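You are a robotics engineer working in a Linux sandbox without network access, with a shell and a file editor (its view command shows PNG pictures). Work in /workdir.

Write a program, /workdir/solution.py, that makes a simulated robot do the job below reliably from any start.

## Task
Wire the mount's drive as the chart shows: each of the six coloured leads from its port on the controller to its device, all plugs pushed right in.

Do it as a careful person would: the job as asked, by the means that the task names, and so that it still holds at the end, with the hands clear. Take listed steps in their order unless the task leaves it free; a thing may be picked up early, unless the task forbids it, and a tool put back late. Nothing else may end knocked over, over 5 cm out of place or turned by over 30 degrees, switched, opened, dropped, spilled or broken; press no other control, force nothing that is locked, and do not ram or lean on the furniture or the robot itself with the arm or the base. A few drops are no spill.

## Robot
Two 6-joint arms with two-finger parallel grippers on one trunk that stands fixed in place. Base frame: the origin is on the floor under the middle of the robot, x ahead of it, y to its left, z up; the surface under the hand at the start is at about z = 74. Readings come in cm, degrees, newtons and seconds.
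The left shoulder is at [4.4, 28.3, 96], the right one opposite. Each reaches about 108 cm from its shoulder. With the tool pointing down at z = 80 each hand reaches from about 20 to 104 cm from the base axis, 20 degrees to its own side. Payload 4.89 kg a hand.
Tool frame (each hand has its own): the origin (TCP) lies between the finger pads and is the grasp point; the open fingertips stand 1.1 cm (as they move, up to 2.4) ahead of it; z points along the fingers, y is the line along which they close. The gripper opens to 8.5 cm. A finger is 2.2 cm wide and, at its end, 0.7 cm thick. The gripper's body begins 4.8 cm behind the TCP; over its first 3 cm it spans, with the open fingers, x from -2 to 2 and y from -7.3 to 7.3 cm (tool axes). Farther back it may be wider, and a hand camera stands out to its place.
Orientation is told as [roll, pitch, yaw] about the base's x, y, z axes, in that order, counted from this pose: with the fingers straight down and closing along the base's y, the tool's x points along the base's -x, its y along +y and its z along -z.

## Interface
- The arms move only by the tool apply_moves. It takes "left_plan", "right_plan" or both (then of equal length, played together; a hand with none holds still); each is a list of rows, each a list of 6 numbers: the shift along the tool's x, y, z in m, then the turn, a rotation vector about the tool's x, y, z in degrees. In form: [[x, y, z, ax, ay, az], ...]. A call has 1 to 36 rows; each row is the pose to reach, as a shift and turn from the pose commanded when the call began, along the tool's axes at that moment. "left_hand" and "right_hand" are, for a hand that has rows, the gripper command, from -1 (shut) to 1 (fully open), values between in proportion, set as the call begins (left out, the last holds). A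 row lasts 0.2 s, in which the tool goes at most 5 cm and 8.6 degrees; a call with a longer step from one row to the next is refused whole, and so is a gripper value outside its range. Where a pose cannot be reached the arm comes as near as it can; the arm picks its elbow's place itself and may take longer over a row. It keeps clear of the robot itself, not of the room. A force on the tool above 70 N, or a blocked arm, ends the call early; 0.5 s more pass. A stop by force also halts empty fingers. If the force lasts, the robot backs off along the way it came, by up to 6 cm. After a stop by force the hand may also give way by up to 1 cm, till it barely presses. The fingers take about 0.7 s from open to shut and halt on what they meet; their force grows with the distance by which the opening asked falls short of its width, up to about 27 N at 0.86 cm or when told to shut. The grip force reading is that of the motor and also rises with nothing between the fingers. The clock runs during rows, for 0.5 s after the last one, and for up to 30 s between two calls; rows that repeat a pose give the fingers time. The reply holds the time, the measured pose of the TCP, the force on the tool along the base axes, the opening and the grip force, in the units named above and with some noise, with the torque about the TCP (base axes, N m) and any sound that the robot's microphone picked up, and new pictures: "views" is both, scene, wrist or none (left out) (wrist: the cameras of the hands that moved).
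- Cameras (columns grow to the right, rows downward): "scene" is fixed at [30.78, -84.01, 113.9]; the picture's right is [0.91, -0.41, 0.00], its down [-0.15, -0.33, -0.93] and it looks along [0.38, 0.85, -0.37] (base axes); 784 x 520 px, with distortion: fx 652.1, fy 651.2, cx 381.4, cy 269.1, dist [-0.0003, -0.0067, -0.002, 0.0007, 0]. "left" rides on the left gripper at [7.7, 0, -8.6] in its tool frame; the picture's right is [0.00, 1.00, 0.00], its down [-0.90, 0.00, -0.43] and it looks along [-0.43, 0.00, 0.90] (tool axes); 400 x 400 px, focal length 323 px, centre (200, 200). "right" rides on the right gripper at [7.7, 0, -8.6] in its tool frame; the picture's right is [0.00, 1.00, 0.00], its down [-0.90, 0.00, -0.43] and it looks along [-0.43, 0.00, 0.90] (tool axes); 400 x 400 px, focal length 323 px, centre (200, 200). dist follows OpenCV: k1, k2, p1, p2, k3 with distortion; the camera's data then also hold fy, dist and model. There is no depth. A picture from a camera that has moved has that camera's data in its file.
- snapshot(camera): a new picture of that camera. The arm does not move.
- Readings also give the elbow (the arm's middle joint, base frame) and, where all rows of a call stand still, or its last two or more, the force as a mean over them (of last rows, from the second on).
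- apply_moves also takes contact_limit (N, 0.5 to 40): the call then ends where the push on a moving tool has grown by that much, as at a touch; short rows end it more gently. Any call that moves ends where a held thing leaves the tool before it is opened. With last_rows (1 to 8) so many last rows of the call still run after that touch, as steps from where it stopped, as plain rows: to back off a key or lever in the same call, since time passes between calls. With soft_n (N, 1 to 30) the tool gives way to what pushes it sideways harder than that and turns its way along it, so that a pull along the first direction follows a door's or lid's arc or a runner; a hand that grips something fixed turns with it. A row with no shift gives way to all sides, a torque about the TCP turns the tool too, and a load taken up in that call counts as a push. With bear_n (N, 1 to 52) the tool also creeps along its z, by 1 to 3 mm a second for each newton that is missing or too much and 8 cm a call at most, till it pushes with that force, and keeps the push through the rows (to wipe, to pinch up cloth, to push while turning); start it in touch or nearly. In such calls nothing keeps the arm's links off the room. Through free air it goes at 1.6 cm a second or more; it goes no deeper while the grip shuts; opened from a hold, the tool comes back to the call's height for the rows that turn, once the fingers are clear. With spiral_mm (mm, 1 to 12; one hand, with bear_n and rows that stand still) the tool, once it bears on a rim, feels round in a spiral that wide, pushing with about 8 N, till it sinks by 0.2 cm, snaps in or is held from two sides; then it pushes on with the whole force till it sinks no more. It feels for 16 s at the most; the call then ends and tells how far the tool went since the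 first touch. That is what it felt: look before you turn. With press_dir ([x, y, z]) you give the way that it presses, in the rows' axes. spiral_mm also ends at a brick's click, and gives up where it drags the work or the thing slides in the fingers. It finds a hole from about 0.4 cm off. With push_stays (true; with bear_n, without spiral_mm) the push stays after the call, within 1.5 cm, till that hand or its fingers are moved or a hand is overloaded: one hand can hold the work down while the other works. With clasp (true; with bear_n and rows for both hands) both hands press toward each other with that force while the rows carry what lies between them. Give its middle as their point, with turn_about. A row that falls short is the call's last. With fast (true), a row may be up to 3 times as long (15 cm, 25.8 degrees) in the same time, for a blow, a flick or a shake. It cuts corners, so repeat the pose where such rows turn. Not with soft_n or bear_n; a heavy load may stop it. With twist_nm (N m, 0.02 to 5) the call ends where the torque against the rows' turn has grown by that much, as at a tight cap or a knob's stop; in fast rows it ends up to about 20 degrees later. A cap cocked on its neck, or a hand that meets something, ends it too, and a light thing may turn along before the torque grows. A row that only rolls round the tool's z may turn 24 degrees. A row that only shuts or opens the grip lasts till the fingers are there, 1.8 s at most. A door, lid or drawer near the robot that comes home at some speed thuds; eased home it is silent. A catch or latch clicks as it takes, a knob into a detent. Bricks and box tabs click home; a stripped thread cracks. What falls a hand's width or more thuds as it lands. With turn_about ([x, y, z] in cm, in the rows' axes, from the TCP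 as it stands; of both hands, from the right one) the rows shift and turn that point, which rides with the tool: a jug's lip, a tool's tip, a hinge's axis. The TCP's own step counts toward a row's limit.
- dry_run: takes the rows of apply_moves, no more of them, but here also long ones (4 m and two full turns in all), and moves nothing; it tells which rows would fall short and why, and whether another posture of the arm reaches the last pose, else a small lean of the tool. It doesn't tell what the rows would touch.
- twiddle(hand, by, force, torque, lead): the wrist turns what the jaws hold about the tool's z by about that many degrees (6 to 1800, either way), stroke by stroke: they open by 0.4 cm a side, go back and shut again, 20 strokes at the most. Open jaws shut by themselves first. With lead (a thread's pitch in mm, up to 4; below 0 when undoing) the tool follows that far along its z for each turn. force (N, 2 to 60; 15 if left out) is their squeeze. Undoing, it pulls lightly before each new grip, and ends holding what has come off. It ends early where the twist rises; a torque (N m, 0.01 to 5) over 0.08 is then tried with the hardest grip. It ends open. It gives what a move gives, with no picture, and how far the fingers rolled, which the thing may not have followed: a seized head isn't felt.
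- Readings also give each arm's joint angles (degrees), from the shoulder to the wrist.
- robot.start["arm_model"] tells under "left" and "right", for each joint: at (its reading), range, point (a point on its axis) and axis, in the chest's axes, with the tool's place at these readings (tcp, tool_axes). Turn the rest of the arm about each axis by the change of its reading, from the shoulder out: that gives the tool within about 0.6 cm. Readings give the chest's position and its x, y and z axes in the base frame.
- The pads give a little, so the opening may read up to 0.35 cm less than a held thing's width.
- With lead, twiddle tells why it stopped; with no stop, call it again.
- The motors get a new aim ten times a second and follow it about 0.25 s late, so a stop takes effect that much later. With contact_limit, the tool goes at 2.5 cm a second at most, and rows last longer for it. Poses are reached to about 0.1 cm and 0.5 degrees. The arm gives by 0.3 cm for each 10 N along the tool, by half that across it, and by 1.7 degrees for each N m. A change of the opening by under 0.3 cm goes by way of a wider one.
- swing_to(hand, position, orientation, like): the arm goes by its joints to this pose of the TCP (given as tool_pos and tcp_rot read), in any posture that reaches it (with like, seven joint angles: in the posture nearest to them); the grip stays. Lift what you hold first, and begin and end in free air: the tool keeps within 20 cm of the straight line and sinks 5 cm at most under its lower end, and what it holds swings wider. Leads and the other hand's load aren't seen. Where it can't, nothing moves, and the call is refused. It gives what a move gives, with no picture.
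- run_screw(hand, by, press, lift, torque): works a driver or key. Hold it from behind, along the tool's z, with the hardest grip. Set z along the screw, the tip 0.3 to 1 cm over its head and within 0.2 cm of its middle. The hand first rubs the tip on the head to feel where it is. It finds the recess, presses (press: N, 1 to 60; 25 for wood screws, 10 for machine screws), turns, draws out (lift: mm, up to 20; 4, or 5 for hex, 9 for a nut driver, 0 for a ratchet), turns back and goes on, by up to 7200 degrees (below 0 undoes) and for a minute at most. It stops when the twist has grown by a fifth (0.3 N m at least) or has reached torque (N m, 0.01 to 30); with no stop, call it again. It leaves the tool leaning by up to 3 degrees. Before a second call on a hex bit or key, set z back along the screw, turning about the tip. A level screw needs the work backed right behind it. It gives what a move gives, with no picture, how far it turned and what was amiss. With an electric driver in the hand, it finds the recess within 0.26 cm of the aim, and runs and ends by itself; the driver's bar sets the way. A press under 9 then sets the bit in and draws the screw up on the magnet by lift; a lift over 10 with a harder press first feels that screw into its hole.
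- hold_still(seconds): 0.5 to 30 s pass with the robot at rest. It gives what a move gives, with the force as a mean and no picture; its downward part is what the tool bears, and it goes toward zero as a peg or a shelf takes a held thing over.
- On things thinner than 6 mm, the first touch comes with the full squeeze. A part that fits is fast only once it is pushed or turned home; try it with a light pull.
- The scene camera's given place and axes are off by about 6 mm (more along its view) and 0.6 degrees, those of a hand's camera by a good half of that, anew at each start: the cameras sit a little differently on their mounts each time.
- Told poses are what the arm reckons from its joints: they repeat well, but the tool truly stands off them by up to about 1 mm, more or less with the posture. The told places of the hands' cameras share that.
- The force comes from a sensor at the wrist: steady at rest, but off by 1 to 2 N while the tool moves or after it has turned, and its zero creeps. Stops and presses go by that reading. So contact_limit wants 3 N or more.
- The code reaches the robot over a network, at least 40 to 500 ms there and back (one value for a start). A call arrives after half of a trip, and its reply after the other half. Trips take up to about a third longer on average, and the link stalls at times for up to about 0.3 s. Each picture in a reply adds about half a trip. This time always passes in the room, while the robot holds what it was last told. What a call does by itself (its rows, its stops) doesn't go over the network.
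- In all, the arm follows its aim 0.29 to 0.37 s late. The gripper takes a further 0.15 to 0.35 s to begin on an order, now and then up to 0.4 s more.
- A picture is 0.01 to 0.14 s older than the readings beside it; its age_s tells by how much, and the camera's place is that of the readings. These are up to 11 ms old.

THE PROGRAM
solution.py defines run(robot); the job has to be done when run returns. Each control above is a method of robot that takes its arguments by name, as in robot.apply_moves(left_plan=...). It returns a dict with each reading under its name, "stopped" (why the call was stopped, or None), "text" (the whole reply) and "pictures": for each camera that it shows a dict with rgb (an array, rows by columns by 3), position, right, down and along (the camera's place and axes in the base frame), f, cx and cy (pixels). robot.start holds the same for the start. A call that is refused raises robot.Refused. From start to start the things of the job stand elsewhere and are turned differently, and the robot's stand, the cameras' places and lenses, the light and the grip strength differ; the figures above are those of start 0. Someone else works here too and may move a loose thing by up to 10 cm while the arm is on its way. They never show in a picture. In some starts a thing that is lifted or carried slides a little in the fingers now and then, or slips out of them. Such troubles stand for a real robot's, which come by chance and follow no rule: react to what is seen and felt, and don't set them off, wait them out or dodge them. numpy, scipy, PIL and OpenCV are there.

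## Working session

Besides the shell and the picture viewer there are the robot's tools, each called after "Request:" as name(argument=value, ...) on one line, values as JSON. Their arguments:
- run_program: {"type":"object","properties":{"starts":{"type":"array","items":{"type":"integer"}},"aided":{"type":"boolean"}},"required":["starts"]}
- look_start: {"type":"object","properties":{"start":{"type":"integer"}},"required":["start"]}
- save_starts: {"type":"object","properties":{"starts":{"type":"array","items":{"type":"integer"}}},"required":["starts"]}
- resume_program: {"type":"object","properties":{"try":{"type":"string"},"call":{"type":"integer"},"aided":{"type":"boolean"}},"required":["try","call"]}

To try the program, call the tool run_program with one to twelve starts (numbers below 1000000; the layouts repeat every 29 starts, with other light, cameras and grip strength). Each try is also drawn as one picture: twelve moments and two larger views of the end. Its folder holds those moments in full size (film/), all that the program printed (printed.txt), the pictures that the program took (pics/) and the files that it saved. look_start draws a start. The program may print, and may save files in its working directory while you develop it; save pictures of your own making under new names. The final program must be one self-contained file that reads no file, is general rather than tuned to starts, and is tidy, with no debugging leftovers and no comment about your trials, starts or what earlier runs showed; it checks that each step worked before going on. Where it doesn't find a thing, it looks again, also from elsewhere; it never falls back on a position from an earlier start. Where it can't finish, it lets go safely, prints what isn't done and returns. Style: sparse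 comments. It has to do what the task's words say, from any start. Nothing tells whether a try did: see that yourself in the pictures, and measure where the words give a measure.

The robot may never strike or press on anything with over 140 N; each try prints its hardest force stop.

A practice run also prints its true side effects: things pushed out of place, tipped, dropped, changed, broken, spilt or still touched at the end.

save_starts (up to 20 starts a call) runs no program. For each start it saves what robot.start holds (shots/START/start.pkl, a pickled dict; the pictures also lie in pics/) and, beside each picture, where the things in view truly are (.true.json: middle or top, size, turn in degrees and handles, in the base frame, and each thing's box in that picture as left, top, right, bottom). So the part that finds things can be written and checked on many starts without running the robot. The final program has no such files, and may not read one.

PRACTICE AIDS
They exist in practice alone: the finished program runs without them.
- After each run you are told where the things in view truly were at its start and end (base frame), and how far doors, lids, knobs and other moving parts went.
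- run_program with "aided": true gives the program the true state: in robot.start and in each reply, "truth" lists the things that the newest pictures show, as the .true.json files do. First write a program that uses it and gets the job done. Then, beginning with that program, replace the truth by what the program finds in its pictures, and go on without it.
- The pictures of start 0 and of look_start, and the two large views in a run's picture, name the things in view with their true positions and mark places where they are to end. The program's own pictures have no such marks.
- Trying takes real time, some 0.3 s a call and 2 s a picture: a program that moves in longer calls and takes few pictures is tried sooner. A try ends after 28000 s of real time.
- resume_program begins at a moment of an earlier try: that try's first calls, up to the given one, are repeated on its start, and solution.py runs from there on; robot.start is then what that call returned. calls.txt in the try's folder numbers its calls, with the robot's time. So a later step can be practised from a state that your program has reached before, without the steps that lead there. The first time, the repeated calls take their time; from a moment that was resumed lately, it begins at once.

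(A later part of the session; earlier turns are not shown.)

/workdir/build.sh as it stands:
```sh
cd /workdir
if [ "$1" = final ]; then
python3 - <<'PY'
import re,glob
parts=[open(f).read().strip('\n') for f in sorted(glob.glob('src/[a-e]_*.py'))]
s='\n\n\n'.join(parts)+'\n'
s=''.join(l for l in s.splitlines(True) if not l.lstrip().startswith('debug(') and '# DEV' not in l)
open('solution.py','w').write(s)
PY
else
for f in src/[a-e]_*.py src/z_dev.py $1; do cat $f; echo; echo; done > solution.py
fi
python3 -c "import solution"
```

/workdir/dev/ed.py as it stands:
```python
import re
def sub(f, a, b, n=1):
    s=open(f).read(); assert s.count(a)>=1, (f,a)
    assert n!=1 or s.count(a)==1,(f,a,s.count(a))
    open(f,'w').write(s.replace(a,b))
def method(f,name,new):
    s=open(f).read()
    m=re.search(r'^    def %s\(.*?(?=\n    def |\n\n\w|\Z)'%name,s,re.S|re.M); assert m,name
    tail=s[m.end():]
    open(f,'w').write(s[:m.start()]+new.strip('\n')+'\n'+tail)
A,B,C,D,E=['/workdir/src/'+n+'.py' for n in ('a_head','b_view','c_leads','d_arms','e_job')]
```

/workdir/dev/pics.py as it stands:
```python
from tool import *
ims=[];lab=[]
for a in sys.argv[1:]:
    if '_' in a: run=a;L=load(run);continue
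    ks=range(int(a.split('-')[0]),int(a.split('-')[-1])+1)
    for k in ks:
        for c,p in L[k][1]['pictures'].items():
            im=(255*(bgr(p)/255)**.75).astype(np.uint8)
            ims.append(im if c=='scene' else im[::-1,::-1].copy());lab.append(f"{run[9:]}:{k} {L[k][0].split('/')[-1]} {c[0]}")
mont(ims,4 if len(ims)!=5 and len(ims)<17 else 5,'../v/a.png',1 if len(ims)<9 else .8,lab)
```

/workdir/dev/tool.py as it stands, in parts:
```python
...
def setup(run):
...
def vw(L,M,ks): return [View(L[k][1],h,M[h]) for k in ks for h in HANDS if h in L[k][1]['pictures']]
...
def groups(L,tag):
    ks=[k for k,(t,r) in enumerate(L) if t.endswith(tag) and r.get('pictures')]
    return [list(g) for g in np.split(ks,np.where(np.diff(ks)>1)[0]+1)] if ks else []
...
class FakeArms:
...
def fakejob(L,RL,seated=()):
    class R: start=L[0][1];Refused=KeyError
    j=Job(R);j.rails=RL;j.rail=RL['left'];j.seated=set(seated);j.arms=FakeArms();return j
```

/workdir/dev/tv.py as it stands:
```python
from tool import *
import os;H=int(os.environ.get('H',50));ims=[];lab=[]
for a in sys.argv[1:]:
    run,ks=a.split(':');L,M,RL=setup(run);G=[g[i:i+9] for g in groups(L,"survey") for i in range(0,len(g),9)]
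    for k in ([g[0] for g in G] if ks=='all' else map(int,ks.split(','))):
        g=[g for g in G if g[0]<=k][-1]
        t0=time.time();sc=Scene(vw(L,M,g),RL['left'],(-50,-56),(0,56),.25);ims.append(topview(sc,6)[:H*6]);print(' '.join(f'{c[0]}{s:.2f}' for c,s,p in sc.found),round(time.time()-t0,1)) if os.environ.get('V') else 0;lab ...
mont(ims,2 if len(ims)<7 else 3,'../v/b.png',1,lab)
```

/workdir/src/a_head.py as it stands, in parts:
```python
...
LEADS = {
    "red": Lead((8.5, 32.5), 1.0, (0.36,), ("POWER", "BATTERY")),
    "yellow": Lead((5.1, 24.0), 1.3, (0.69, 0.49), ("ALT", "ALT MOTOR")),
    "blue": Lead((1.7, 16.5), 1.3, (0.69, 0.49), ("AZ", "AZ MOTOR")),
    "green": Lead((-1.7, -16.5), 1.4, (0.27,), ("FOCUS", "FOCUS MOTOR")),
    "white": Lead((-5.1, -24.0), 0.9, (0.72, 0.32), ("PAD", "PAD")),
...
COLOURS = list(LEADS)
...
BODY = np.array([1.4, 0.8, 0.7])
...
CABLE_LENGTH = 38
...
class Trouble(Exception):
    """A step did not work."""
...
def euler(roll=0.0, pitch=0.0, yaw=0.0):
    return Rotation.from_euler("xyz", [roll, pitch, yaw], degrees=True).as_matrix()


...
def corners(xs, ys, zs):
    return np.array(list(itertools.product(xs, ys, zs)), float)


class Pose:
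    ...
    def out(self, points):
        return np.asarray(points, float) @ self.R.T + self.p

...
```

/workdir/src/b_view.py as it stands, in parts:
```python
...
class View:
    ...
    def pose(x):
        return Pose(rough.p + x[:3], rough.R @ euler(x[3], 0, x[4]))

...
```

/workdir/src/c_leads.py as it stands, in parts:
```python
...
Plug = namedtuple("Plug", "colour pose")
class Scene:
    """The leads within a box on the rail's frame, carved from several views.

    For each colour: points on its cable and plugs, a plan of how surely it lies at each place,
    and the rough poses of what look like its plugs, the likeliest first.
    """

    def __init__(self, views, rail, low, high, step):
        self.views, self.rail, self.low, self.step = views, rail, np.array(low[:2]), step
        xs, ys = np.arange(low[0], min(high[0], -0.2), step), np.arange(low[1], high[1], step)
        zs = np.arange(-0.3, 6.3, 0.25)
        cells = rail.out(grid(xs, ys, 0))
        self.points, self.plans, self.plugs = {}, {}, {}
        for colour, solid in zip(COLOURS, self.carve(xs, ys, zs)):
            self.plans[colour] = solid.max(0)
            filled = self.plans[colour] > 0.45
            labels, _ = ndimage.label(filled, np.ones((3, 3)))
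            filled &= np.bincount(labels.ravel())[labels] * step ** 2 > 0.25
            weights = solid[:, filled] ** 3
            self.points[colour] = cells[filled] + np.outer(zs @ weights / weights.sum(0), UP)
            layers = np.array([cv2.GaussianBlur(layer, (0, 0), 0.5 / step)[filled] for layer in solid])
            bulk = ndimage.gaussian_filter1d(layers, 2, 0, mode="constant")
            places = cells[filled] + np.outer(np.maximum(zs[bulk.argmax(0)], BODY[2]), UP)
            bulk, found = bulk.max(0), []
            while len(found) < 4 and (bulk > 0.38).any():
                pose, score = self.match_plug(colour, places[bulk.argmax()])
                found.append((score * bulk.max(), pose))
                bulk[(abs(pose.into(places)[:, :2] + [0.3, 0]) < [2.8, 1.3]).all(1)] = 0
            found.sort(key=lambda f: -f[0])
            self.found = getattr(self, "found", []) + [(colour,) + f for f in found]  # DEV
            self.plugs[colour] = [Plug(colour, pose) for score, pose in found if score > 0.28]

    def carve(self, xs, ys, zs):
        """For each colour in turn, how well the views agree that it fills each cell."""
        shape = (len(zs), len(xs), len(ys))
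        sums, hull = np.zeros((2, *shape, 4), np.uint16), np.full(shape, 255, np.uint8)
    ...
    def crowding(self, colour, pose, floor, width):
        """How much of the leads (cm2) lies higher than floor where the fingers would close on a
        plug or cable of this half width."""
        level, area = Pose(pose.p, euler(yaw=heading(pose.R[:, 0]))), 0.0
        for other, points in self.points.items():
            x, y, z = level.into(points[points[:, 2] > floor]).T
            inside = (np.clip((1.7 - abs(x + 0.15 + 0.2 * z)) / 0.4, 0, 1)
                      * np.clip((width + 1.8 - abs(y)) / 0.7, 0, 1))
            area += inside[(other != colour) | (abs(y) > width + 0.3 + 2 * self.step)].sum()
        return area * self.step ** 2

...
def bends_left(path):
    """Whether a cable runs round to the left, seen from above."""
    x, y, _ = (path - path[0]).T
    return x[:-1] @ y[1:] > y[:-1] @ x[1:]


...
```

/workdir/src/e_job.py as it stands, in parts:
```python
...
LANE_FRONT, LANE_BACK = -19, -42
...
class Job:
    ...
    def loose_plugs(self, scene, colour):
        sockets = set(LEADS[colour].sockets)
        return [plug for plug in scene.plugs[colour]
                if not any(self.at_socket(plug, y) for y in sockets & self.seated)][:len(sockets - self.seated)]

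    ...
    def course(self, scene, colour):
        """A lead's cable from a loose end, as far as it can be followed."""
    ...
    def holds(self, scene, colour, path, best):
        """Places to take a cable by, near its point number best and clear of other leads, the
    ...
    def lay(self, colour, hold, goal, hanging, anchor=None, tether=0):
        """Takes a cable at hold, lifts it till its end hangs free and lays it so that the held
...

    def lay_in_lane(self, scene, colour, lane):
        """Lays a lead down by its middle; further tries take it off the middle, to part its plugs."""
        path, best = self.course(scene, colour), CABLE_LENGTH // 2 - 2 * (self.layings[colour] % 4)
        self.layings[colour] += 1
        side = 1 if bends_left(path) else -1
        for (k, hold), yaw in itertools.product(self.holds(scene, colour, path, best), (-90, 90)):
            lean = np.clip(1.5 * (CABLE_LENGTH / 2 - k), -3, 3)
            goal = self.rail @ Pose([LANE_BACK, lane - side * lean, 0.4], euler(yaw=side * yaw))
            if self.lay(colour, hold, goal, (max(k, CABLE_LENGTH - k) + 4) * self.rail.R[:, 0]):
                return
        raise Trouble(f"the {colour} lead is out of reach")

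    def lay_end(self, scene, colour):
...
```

View /workdir/v/b.png

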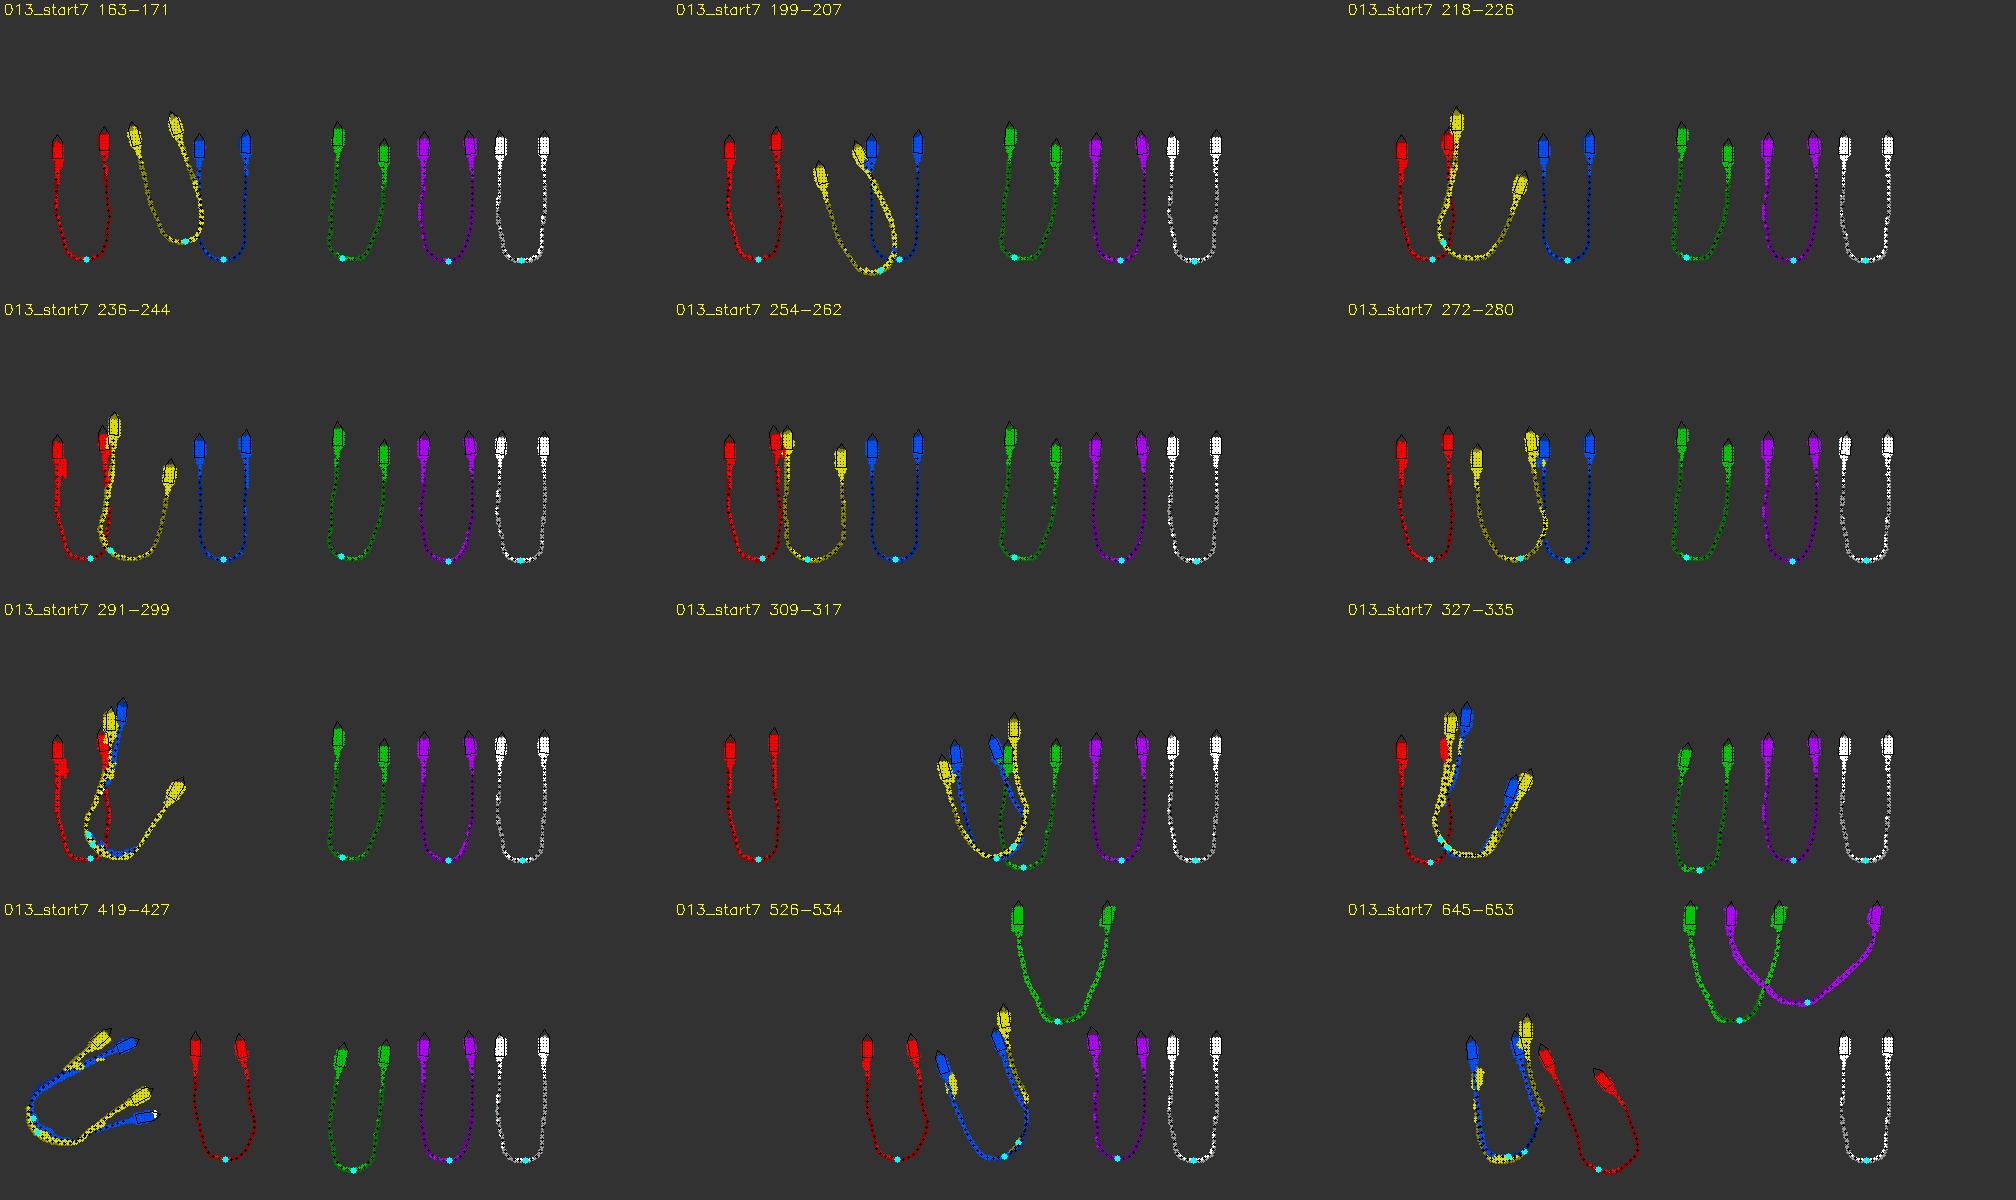

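```bash
cd /workdir/dev; cat > lg.sh <<'EOF'
grep -v "None snap\|\] take\|\] held\|\] push\|inspect\|crowding 0.0\|mount\|\] rail\|rough\|lead slipped$" /workdir/runs/$1/log.txt | sed "s/{'[a-z]': [^}]*}//; s/\(measure [a-z]* \[[^]]*\] \[[^]]*\] [0-9.]*\).*\] /\1 /; s/  */ /g" | awk -F'[][]' -v a=${2:-0} -v b=${3:-9999} '$2>=a && $2<=b' | cut -c1-130
EOF
sh lg.sh 013_start15 790 1000; python3 tv.py 013_start15:800,835,860,890,915,940,965,990,1015; grep -h "FAULT part" -A6 ../runs/013*/log.txt | grep "part\|seated\|secure\|push" | cut -d' ' -f2- | tr '\n' ';' | sed 's/ *! FAULT/\n/g'
```

```text
[803] measure purple [-24.68 -8.29 0.73] [ 1.4 0.8 101.1] 0.99 0.97
[822] seated purple -8.500 -0.097 1.000
[831] plan 2.176 {}
[836] measure blue [-19.39 9.82 0.75] [ -1.6 0.6 -24.5] 0.96 0.84
[836] crowding 0.356
[843] ! FAULT part 0.807
[846] seated blue 1.700 9.000 0.198
[850] secure 1.700 9.000 0.120
[850] TROUBLE the blue plug is not right in
[859] plan 46.890 {}
[859] plan 46.890 {}
[859] TROUBLE the blue plug did not lie free
[868] plan 46.793 {}
[873] measure red [-24.9 28.57 0.7 ] [-0.2 0.1 -3.4] 0.99 0.91
[877] ! FAULT drop 0.884
[881] TROUBLE the plug slipped out of the fingers
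[890] plan 90 {'rb': 1.1, 'br': 1.6}
[895] measure red [-4.97 11.38 0.71] [ -1.9 0.3 -20.1] 0.90 0.83
[902] ! FAULT part 0.407
[905] seated red 8.500 0.614 0.982
[909] secure 8.500 0.580 0.903
[922] secure 8.500 0.024 0.991
[936] measure red [-21.23 35.36 0.68] [ 2. -0.3 91.2] 0.96 0.94
[940] ! FAULT drop 0.344
[941] ! carry/drop None thud []
[944] TROUBLE the plug slipped out of the fingers
[958] measure red [-12.97 33.69 0.7 ] [ 0.3 0.2 72.1] 0.97 0.94
[974] seated red 32.500 0.003 1.000
[983] plan 45 {}
[988] measure blue [-2.76 2.01 0.74] [ 0.3 -1. -24.3] 0.86 0.79
[988] crowding inf
[988] plan 45 {}
[988] TROUBLE the blue plug did not lie free
[997] plan 45 {}

 part 0.625;seated yellow 24.000 0.662 0.961;secure 24.000 0.673 0.999;push True nan [14.15 -0.93 -1.21];secure 24.000 -0.028 0.999;
 part 0.420;seated white -5.100 0.534 1.000;secure -5.100 0.511 1.000;push True nan [18.66  0.85 -2.38];secure -5.100 -0.060 1.000;
 part 0.444;seated white -24.000 0.781 0.590;secure -24.000 0.731 0.708;push False -inf [23.89  1.65 -6.45];secure -24.000 0.353 0.959;
 part 0.425;seated blue 1.700 0.535 1.000;secure 1.700 0.561 0.876;push True nan [16.34  1.8  -3.29];secure 1.700 -0.059 0.851;
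 part 0.563;seated red 8.500 9.000 0.074;secure 8.500 9.000 0.271;
 part 0.427;seated green -16.500 0.539 1.000;secure -16.500 0.529 0.941;push True nan [18.77  1.72 -3.38];secure -16.500 -0.076 0.982;
 part 0.436;seated white -5.100 0.889 0.675;secure -5.100 9.000 0.400;
 part 0.807;seated blue 1.700 9.000 0.198;secure 1.700 9.000 0.120;
 part 0.407;seated red 8.500 0.614 0.982;secure 8.500 0.580 0.903;push True nan [15.38 -2.69 -2.94];secure 8.500 0.024 0.991;
 part 0.475;seated white -24.000 0.507 1.000;secure -24.000 0.550 1.000;push True nan [18.76  2.24 -3.56];secure -24.000 -0.037 1.000;
 part 0.595;seated yellow 24.000 0.584 0.935;secure 24.000 0.606 0.916;push True nan [14.46 -1.04 -1.94];secure 24.000 -0.070 0.968;
 part 0.982;seated purple -8.500 1.179 0.987;secure -8.500 1.049 0.683;push False -inf [24.93  2.54 -5.83];secure -8.500 0.404 0.885;
 part 0.819;seated purple -32.500 1.000 0.901;secure -32.500 0.942 0.719;push True nan [16.56  0.69 -2.41];secure -32.500 -0.031 0.912;
 part 0.496;seated red 32.500 0.886 0.921;secure 32.500 9.000 0.527;secure 32.500 9.000 0.479;
 part 0.703;seated blue 16.500 0.895 1.000;secure 16.500 0.837 0.871;push True nan [19.94 -2.8  -4.35];secure 16.500 -0.030 0.922;
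 part 0.395;seated purple -8.500 0.484 1.000;secure -8.500 0.518 0.876;push True nan [18.98 -0.99 -2.57];secure -8.500 -0.060 0.912;
 part 0.361;seated white -5.100 0.837 0.829;secure -5.100 9.000 0.506;
 part 0.368;seated red 32.500 0.570 0.941;secure 32.500 0.571 0.851;push True nan [12.39 -0.27 -3.64];secure 32.500 0.003 0.861;
```

View /workdir/v/b.png

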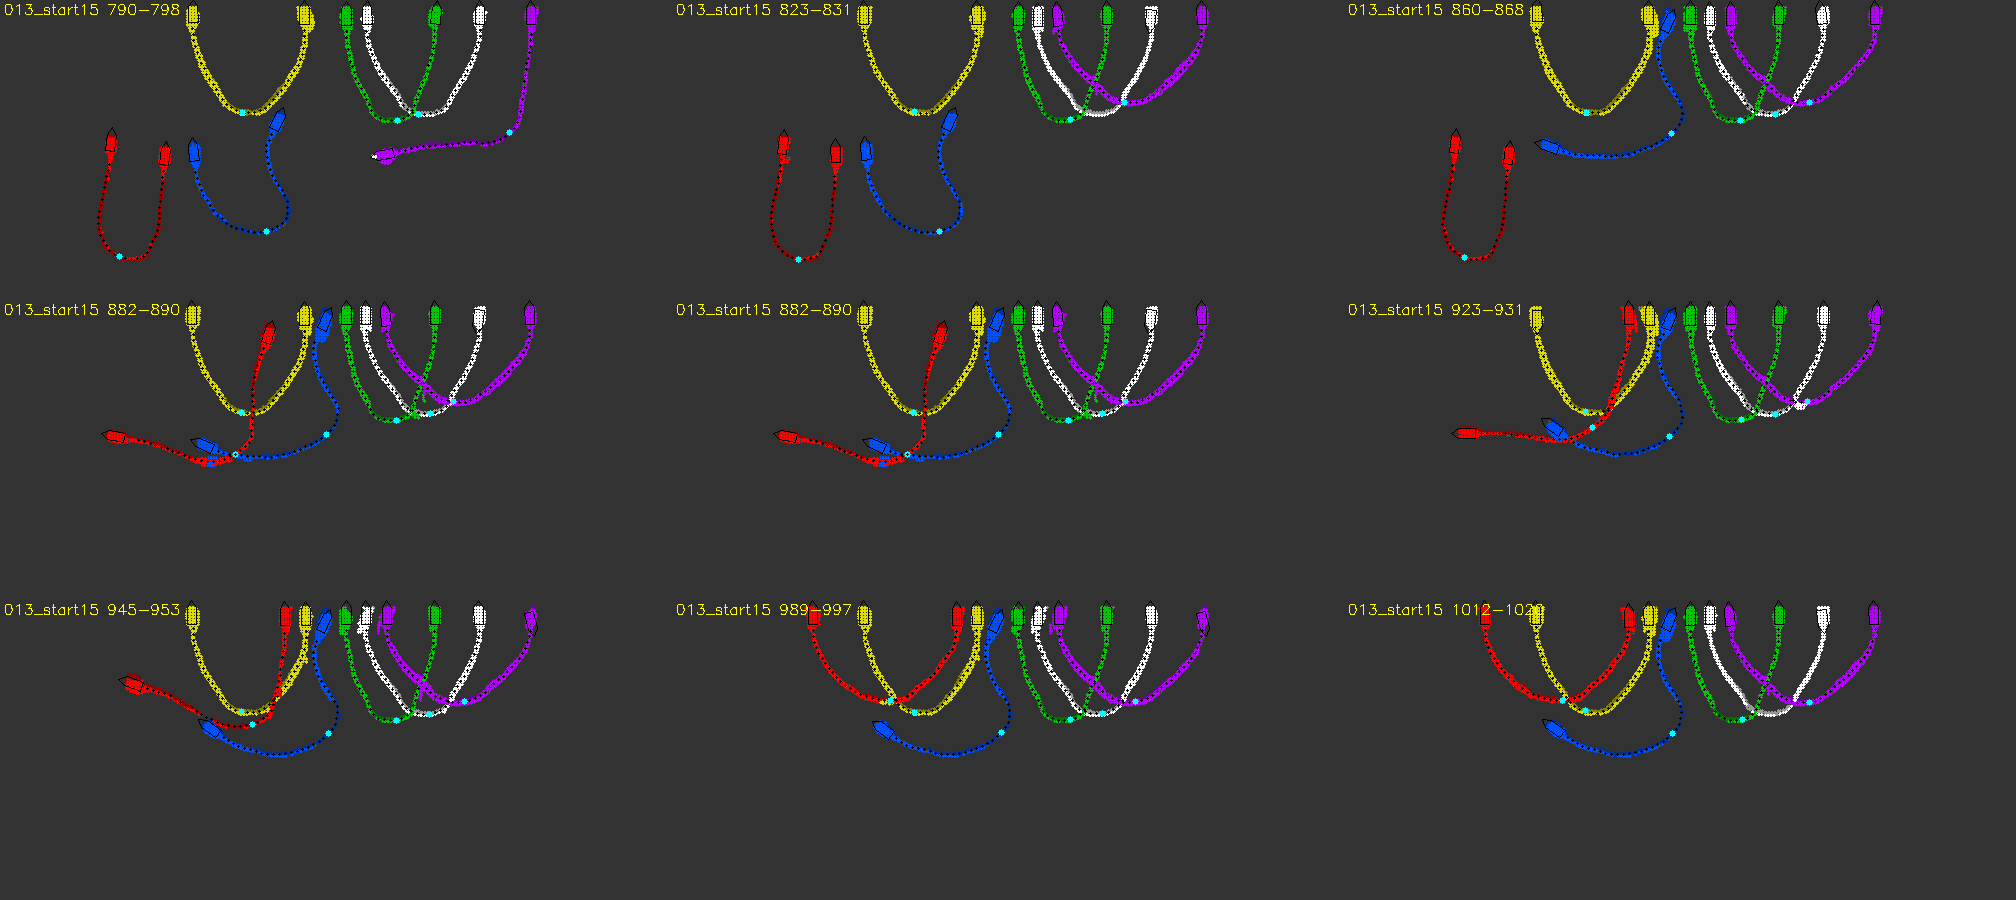

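```bash
cd /workdir/dev; for r in 0 6 8 11 14; do sh lg.sh 013_start$r | grep -A4 "FAULT side" | grep -v "TROUBLE\|plan\|seated" | tr '\n' ' '; echo; done; sh lg.sh 013_start8 600 980 | grep -v "plan \|seated\|secure"; grep -B3 "no proper" ../runs/013_start6/log.txt | cut -c1-100;  python3 pics.py 013_start7 765 767-769 822 824 013_start15 985 987
```

```text
[378] ! FAULT side [396] measure blue [-20.61 18.69 0.77] [ 2.2 -1.7 8.6] 0.93 0.93 -- [503] ! FAULT side [521] measure white [-18.55 -31.24 0.74] [ -2.2 -1. -91.3] 1.00 0.99 [526] ! FAULT part 0.444 
[526] ! FAULT side [544] measure white [-19.08 -32.28 0.75] [ -1.4 -0.2 -92.9] 1.00 1.00 
[528] ! FAULT side [546] measure yellow [-21.68 31.88 0.69] [ 1.2 -0.3 98.5] 0.96 0.94 [546] crowding 0.135 -- [579] ! FAULT side [597] measure white [-24.27 -27.25 0.61] [2.4 0.1 5.9] 0.99 0.87 [602] ! FAULT part 0.361 
[270] ! FAULT side [288] measure white [-22.88 -2.23 0.81] [ 2.5 3.3 98.9] 1.00 1.00 [292] ! FAULT drop 0.591 [293] ! carry/drop None thud [] -- [313] ! FAULT side [331] measure white [-7.21 -3.91 0.73] [ 1.7 -0.4 49.3] 1.00 0.98 
[400] ! FAULT side [418] measure yellow [-24.37 26.66 0.67] [ 1.8 -0.2 5.4] 0.99 0.85 [421] ! FAULT side [439] measure white [-23.42 -27.15 0.8 ] [ 8.5 -2.2 -2. ] 0.91 0.90 [443] ! FAULT drop 0.206 -- [573] ! FAULT side [591] measure yellow [-21.61 32.09 0.65] [ 3.5 0.5 97.8] 0.95 0.94 
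[602] ! FAULT part 0.361
[609] TROUBLE the white plug is not right in
[618] lay white right [[-21.8, -15.8, 0.2], [-42.0, -15.5, 0.4]] -74 -90 27.000
[636] lay white right [[-35.3, -10.9, 0.3], [-42.0, -21.5, 0.4]] -14 90 29.000
[646] TROUBLE the white plug did not lie free
[660] measure red [-26.24 39.94 0.67] [ 1.9 -0.3 -4.7] 0.96 0.87
[690] measure red [-19. 36.16 0.66] [-1. 0.7 91.8] 0.97 0.95
[696] ! FAULT part 0.368
[725] TROUBLE the green plug did not lie free
[739] measure white [-28.67 -14.61 0.66] [ 2. -0.2 20. ] 0.92 0.87
[767] measure white [-18.08 -23.06 0.65] [ -0.7 -0.4 -72.7] 1.00 0.99
[767] crowding 0.779
[767] lay white right [[-20.0, -16.8, 0.2], [-24.0, -19.1, 0.4]] -76 -75 8.000
[772] ! FAULT cable 0.428
[790] measure white [-16.96 -23.14 0.65] [ -1.3 -0.4 -77.8] 1.00 1.00
[790] crowding 1.702
[790] lay white right [[-18.7, -16.3, 0.4], [-24.0, -17.1, 0.4]] -70 -75 9.000
[795] ! FAULT cable 0.811
[796] ! take/drop None thud []
[808] lay white right [[-16.9, -14.5, 0.5], [-24.0, -15.1, 0.4]] -52 -100 11.000
[817] TROUBLE the white plug did not lie free
[831] measure white [-24.07 -24.35 0.72] [ -0.9 4.3 -93.3] 1.00 1.00
[835] ! FAULT drop 1.368
[839] TROUBLE the plug slipped out of the fingers
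[853] measure white [ -3.3 -22.31 0.95] [ -0.5 11.8 -28.6] 1.00 0.81
[853] crowding inf
[853] lay white right [[-9.1, -19.4, 1.8], [-24.0, -19.1, 0.4]] -22 -75 8.000
[862] TROUBLE the white plug did not lie free
[871] lay white right [[-22.7, -18.3, 1.8], [-24.0, -19.1, 0.4]] -80 -75 8.000
[880] TROUBLE the white plug did not lie free
[894] measure white [-22.15 -24. 1.03] [ -0.3 17.5 -82.3] 1.00 0.99
[924] measure green [-24.01 3.46 0.6 ] [ 1.4 0.1 -28.2] 0.97 0.86
[955] measure green [-26.14 -8.37 0.67] [ -0.9 -0. 157.5] 0.92 0.87
[979] real 3677.825 cpu 89.517 MB 300
[63] plan 47.898 purple>-43.5 green>-18.5 yellow>6 red>31 blue>18.5 white>-6 {'r': 45, 'y': 45, 'b':
[63] lay purple right [[-32.7, -8.0, 4.1], [-42.0, -46.5, 0.4]] -2 90 26.000
[67] take 0.000
[69] TROUBLE the fingers got no proper hold
```

View /workdir/v/a.png

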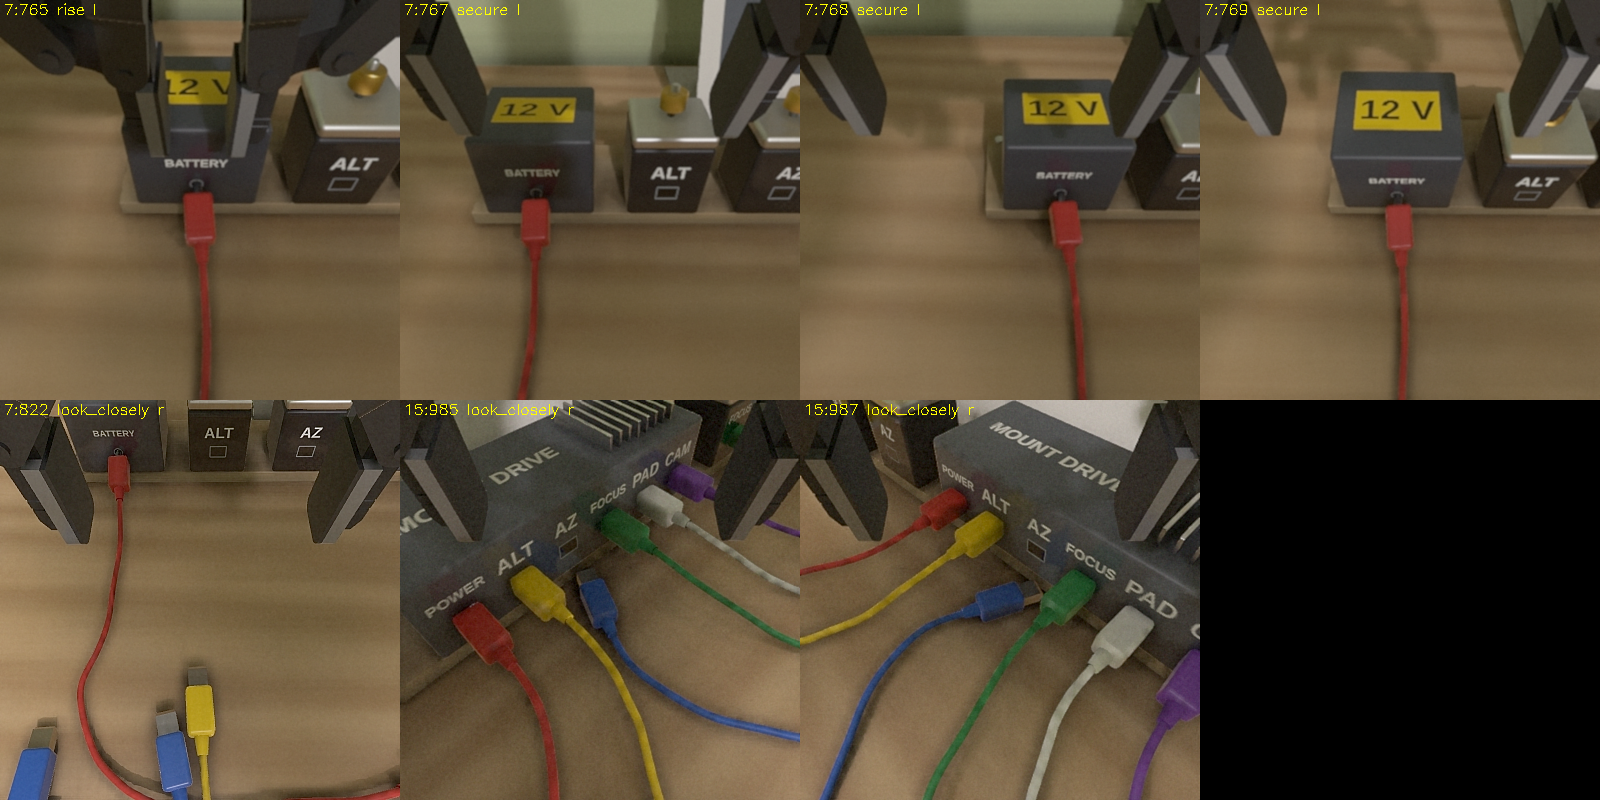

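```bash
cd /workdir/dev; python3 - <<'EOF'
from ed import *
sub(C,'''            self.plugs[colour] = [Plug(colour, pose) for score, pose in found if score > 0.28]
''','''            self.plugs[colour] = [Plug(colour, pose) for score, pose in found if score > 0.28]
            length, width = LEADS[colour].tip, LEADS[colour].rim[0]
            tip = corners(BODY[0] + np.arange(0, length, step), np.arange(step / 2 - width, width, step), (0,))
            self.tips[colour] = [plug.pose.out(tip) for plug in self.plugs[colour][:2]]
''')
sub(C,'self.points, self.plans, self.plugs = {}, {}, {}','self.points, self.plans, self.plugs, self.tips = {}, {}, {}, {}')
sub(C,'''    and the rough poses of what look like its plugs, the likeliest first.''','''    the rough poses of what look like its plugs, the likeliest first, and points on their metal.''')
sub(C,'''        for other, points in self.points.items():
            x, y, z = level''','''        for other in COLOURS:
            points = np.vstack([self.points[other], *self.tips[other]])
            x, y, z = level''')
method(E,'lay_in_lane','''
    def lay_in_lane(self, scene, colour, lane):
        """Lays a lead down by its middle; further tries take it beside that, to part its plugs."""
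        path, best = self.course(scene, colour), CABLE_LENGTH // 2 - self.layings[colour] % 3
        self.layings[colour] += 1
        yaws = (-90, 90) if bends_left(path) else (90, -90)
        for (k, hold), yaw in itertools.product(self.holds(scene, colour, path, best), yaws):
            goal = self.rail @ Pose([LANE_BACK, lane, 0.4], euler(yaw=yaw))
            if self.lay(colour, hold, goal, (max(k, CABLE_LENGTH - k) + 4) * self.rail.R[:, 0]):
                return
        raise Trouble(f"the {colour} lead is out of reach")
''')
EOF
cd ..; sh build.sh; cd dev; cat > t_nest.py <<'EOF'
from tool import *
run='013_start7';L,M,RL=setup(run);G=[g[i:i+9] for g in groups(L,'survey') for i in range(0,len(g),9)]
j=fakejob(L,RL)
for k in (280,299,317,335,427,534,653):
    g=[g for g in G if g[0]<=k][-1];sc=Scene(vw(L,M,g),RL['left'],(-50,-56),(0,56),.25)
    for c in ('yellow','blue'):
        P=j.course(sc,c);H=sorted(j.holds(sc,c,P,19),key=lambda h:h[0])
        print(k,c[0],''.join(str(min(9,int(4*sc.crowding(c,h,0,.6)+.5))) for _,h in H),[round(sc.crowding(c,p.pose,0,.8),1) for p in j.loose_plugs(sc,c)])
EOF
python3 t_nest.py; grep -A8 "on its side" ../runs/009_start2/log.txt | cut -c1-150 | head -12
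```

```text
280 y 9976654210013420000000000000000000 [3.6, 0.0]
280 b 0000000000000000000002566666666666 [0.0, 3.5]
299 y 9999999975100014799999987531000000 [4.2, 0.0]
299 b 99999999999976667899999776 [4.3]
317 y 6666666653100169986310246766679999 [2.2, 0.0]
317 b 9989987765556899986666777666556669 [2.4, 1.8]
335 y 9999999999400134586210157999876668 [2.3, 4.1]
335 b 7999999999999778999997887799999866 [2.8, 2.8]
427 y 9999999999999998899999842102466532 [0.3, 0.1]
427 b 9999999400000013689999999987889984 [0.0, 0.0]
534 y 9997777678987665555 [0.7]
534 b 7666676310001222110000000000000289 [1.6, 0.0]
653 y 9986555556676655566788889976665555 [2.1]
653 b 6665567630000014799994344333434899 [4.0, 0.0]
[273] TROUBLE the yellow plug lay on its side
[279] options yellow [-18.5  21.8   1.2] 54 >5.1 c0.00; purple [-15.  -21.8   0.8] -36 >-32.5 c0.00; purple [-12.3 -16.    0.8] -30 >-8.5 c0.00; white
[284] measure yellow [-18.39  21.75   0.78] [-12.8   1.1  53.5] 0.87 [-18.4   21.75   0.78] [88.2  0.5 54.2] 0.92
[284] crowding 0.343
[287] held 1.400 [-0.06 -0.    2.48] [0.05 0.   0.1 ] -2.772 2.572 0.725
[288]    ! connect/set_down None None ['right hand out of reach, approached as far as the arm can: row 14 (row 14: joint 3 at its end (1 is at the sho
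[289]    ! set_down/let_go None thud []
[290] TROUBLE the yellow plug lay on its side
[296] options yellow [-15.5  13.9   0.8] 36 >5.1 c0.56; purple [-15.  -21.8   0.8] -36 >-32.5 c0.00; purple [-12.3 -16.    0.8] -30 >-8.5 c0.00; white
[301] measure yellow [-15.57  13.84   0.84] [-2.6 -1.6 34.6] 0.86 [-15.57  13.81   0.78] [90.1 -0.4 34.3] 0.94
[301] crowding 1.176
[301] haul yellow 0.912 2 4 [[-19.2, 11.3, 2.5], [-23.0, 10.0, 2.5], [-19.1, 12.1, 0.7]]
```

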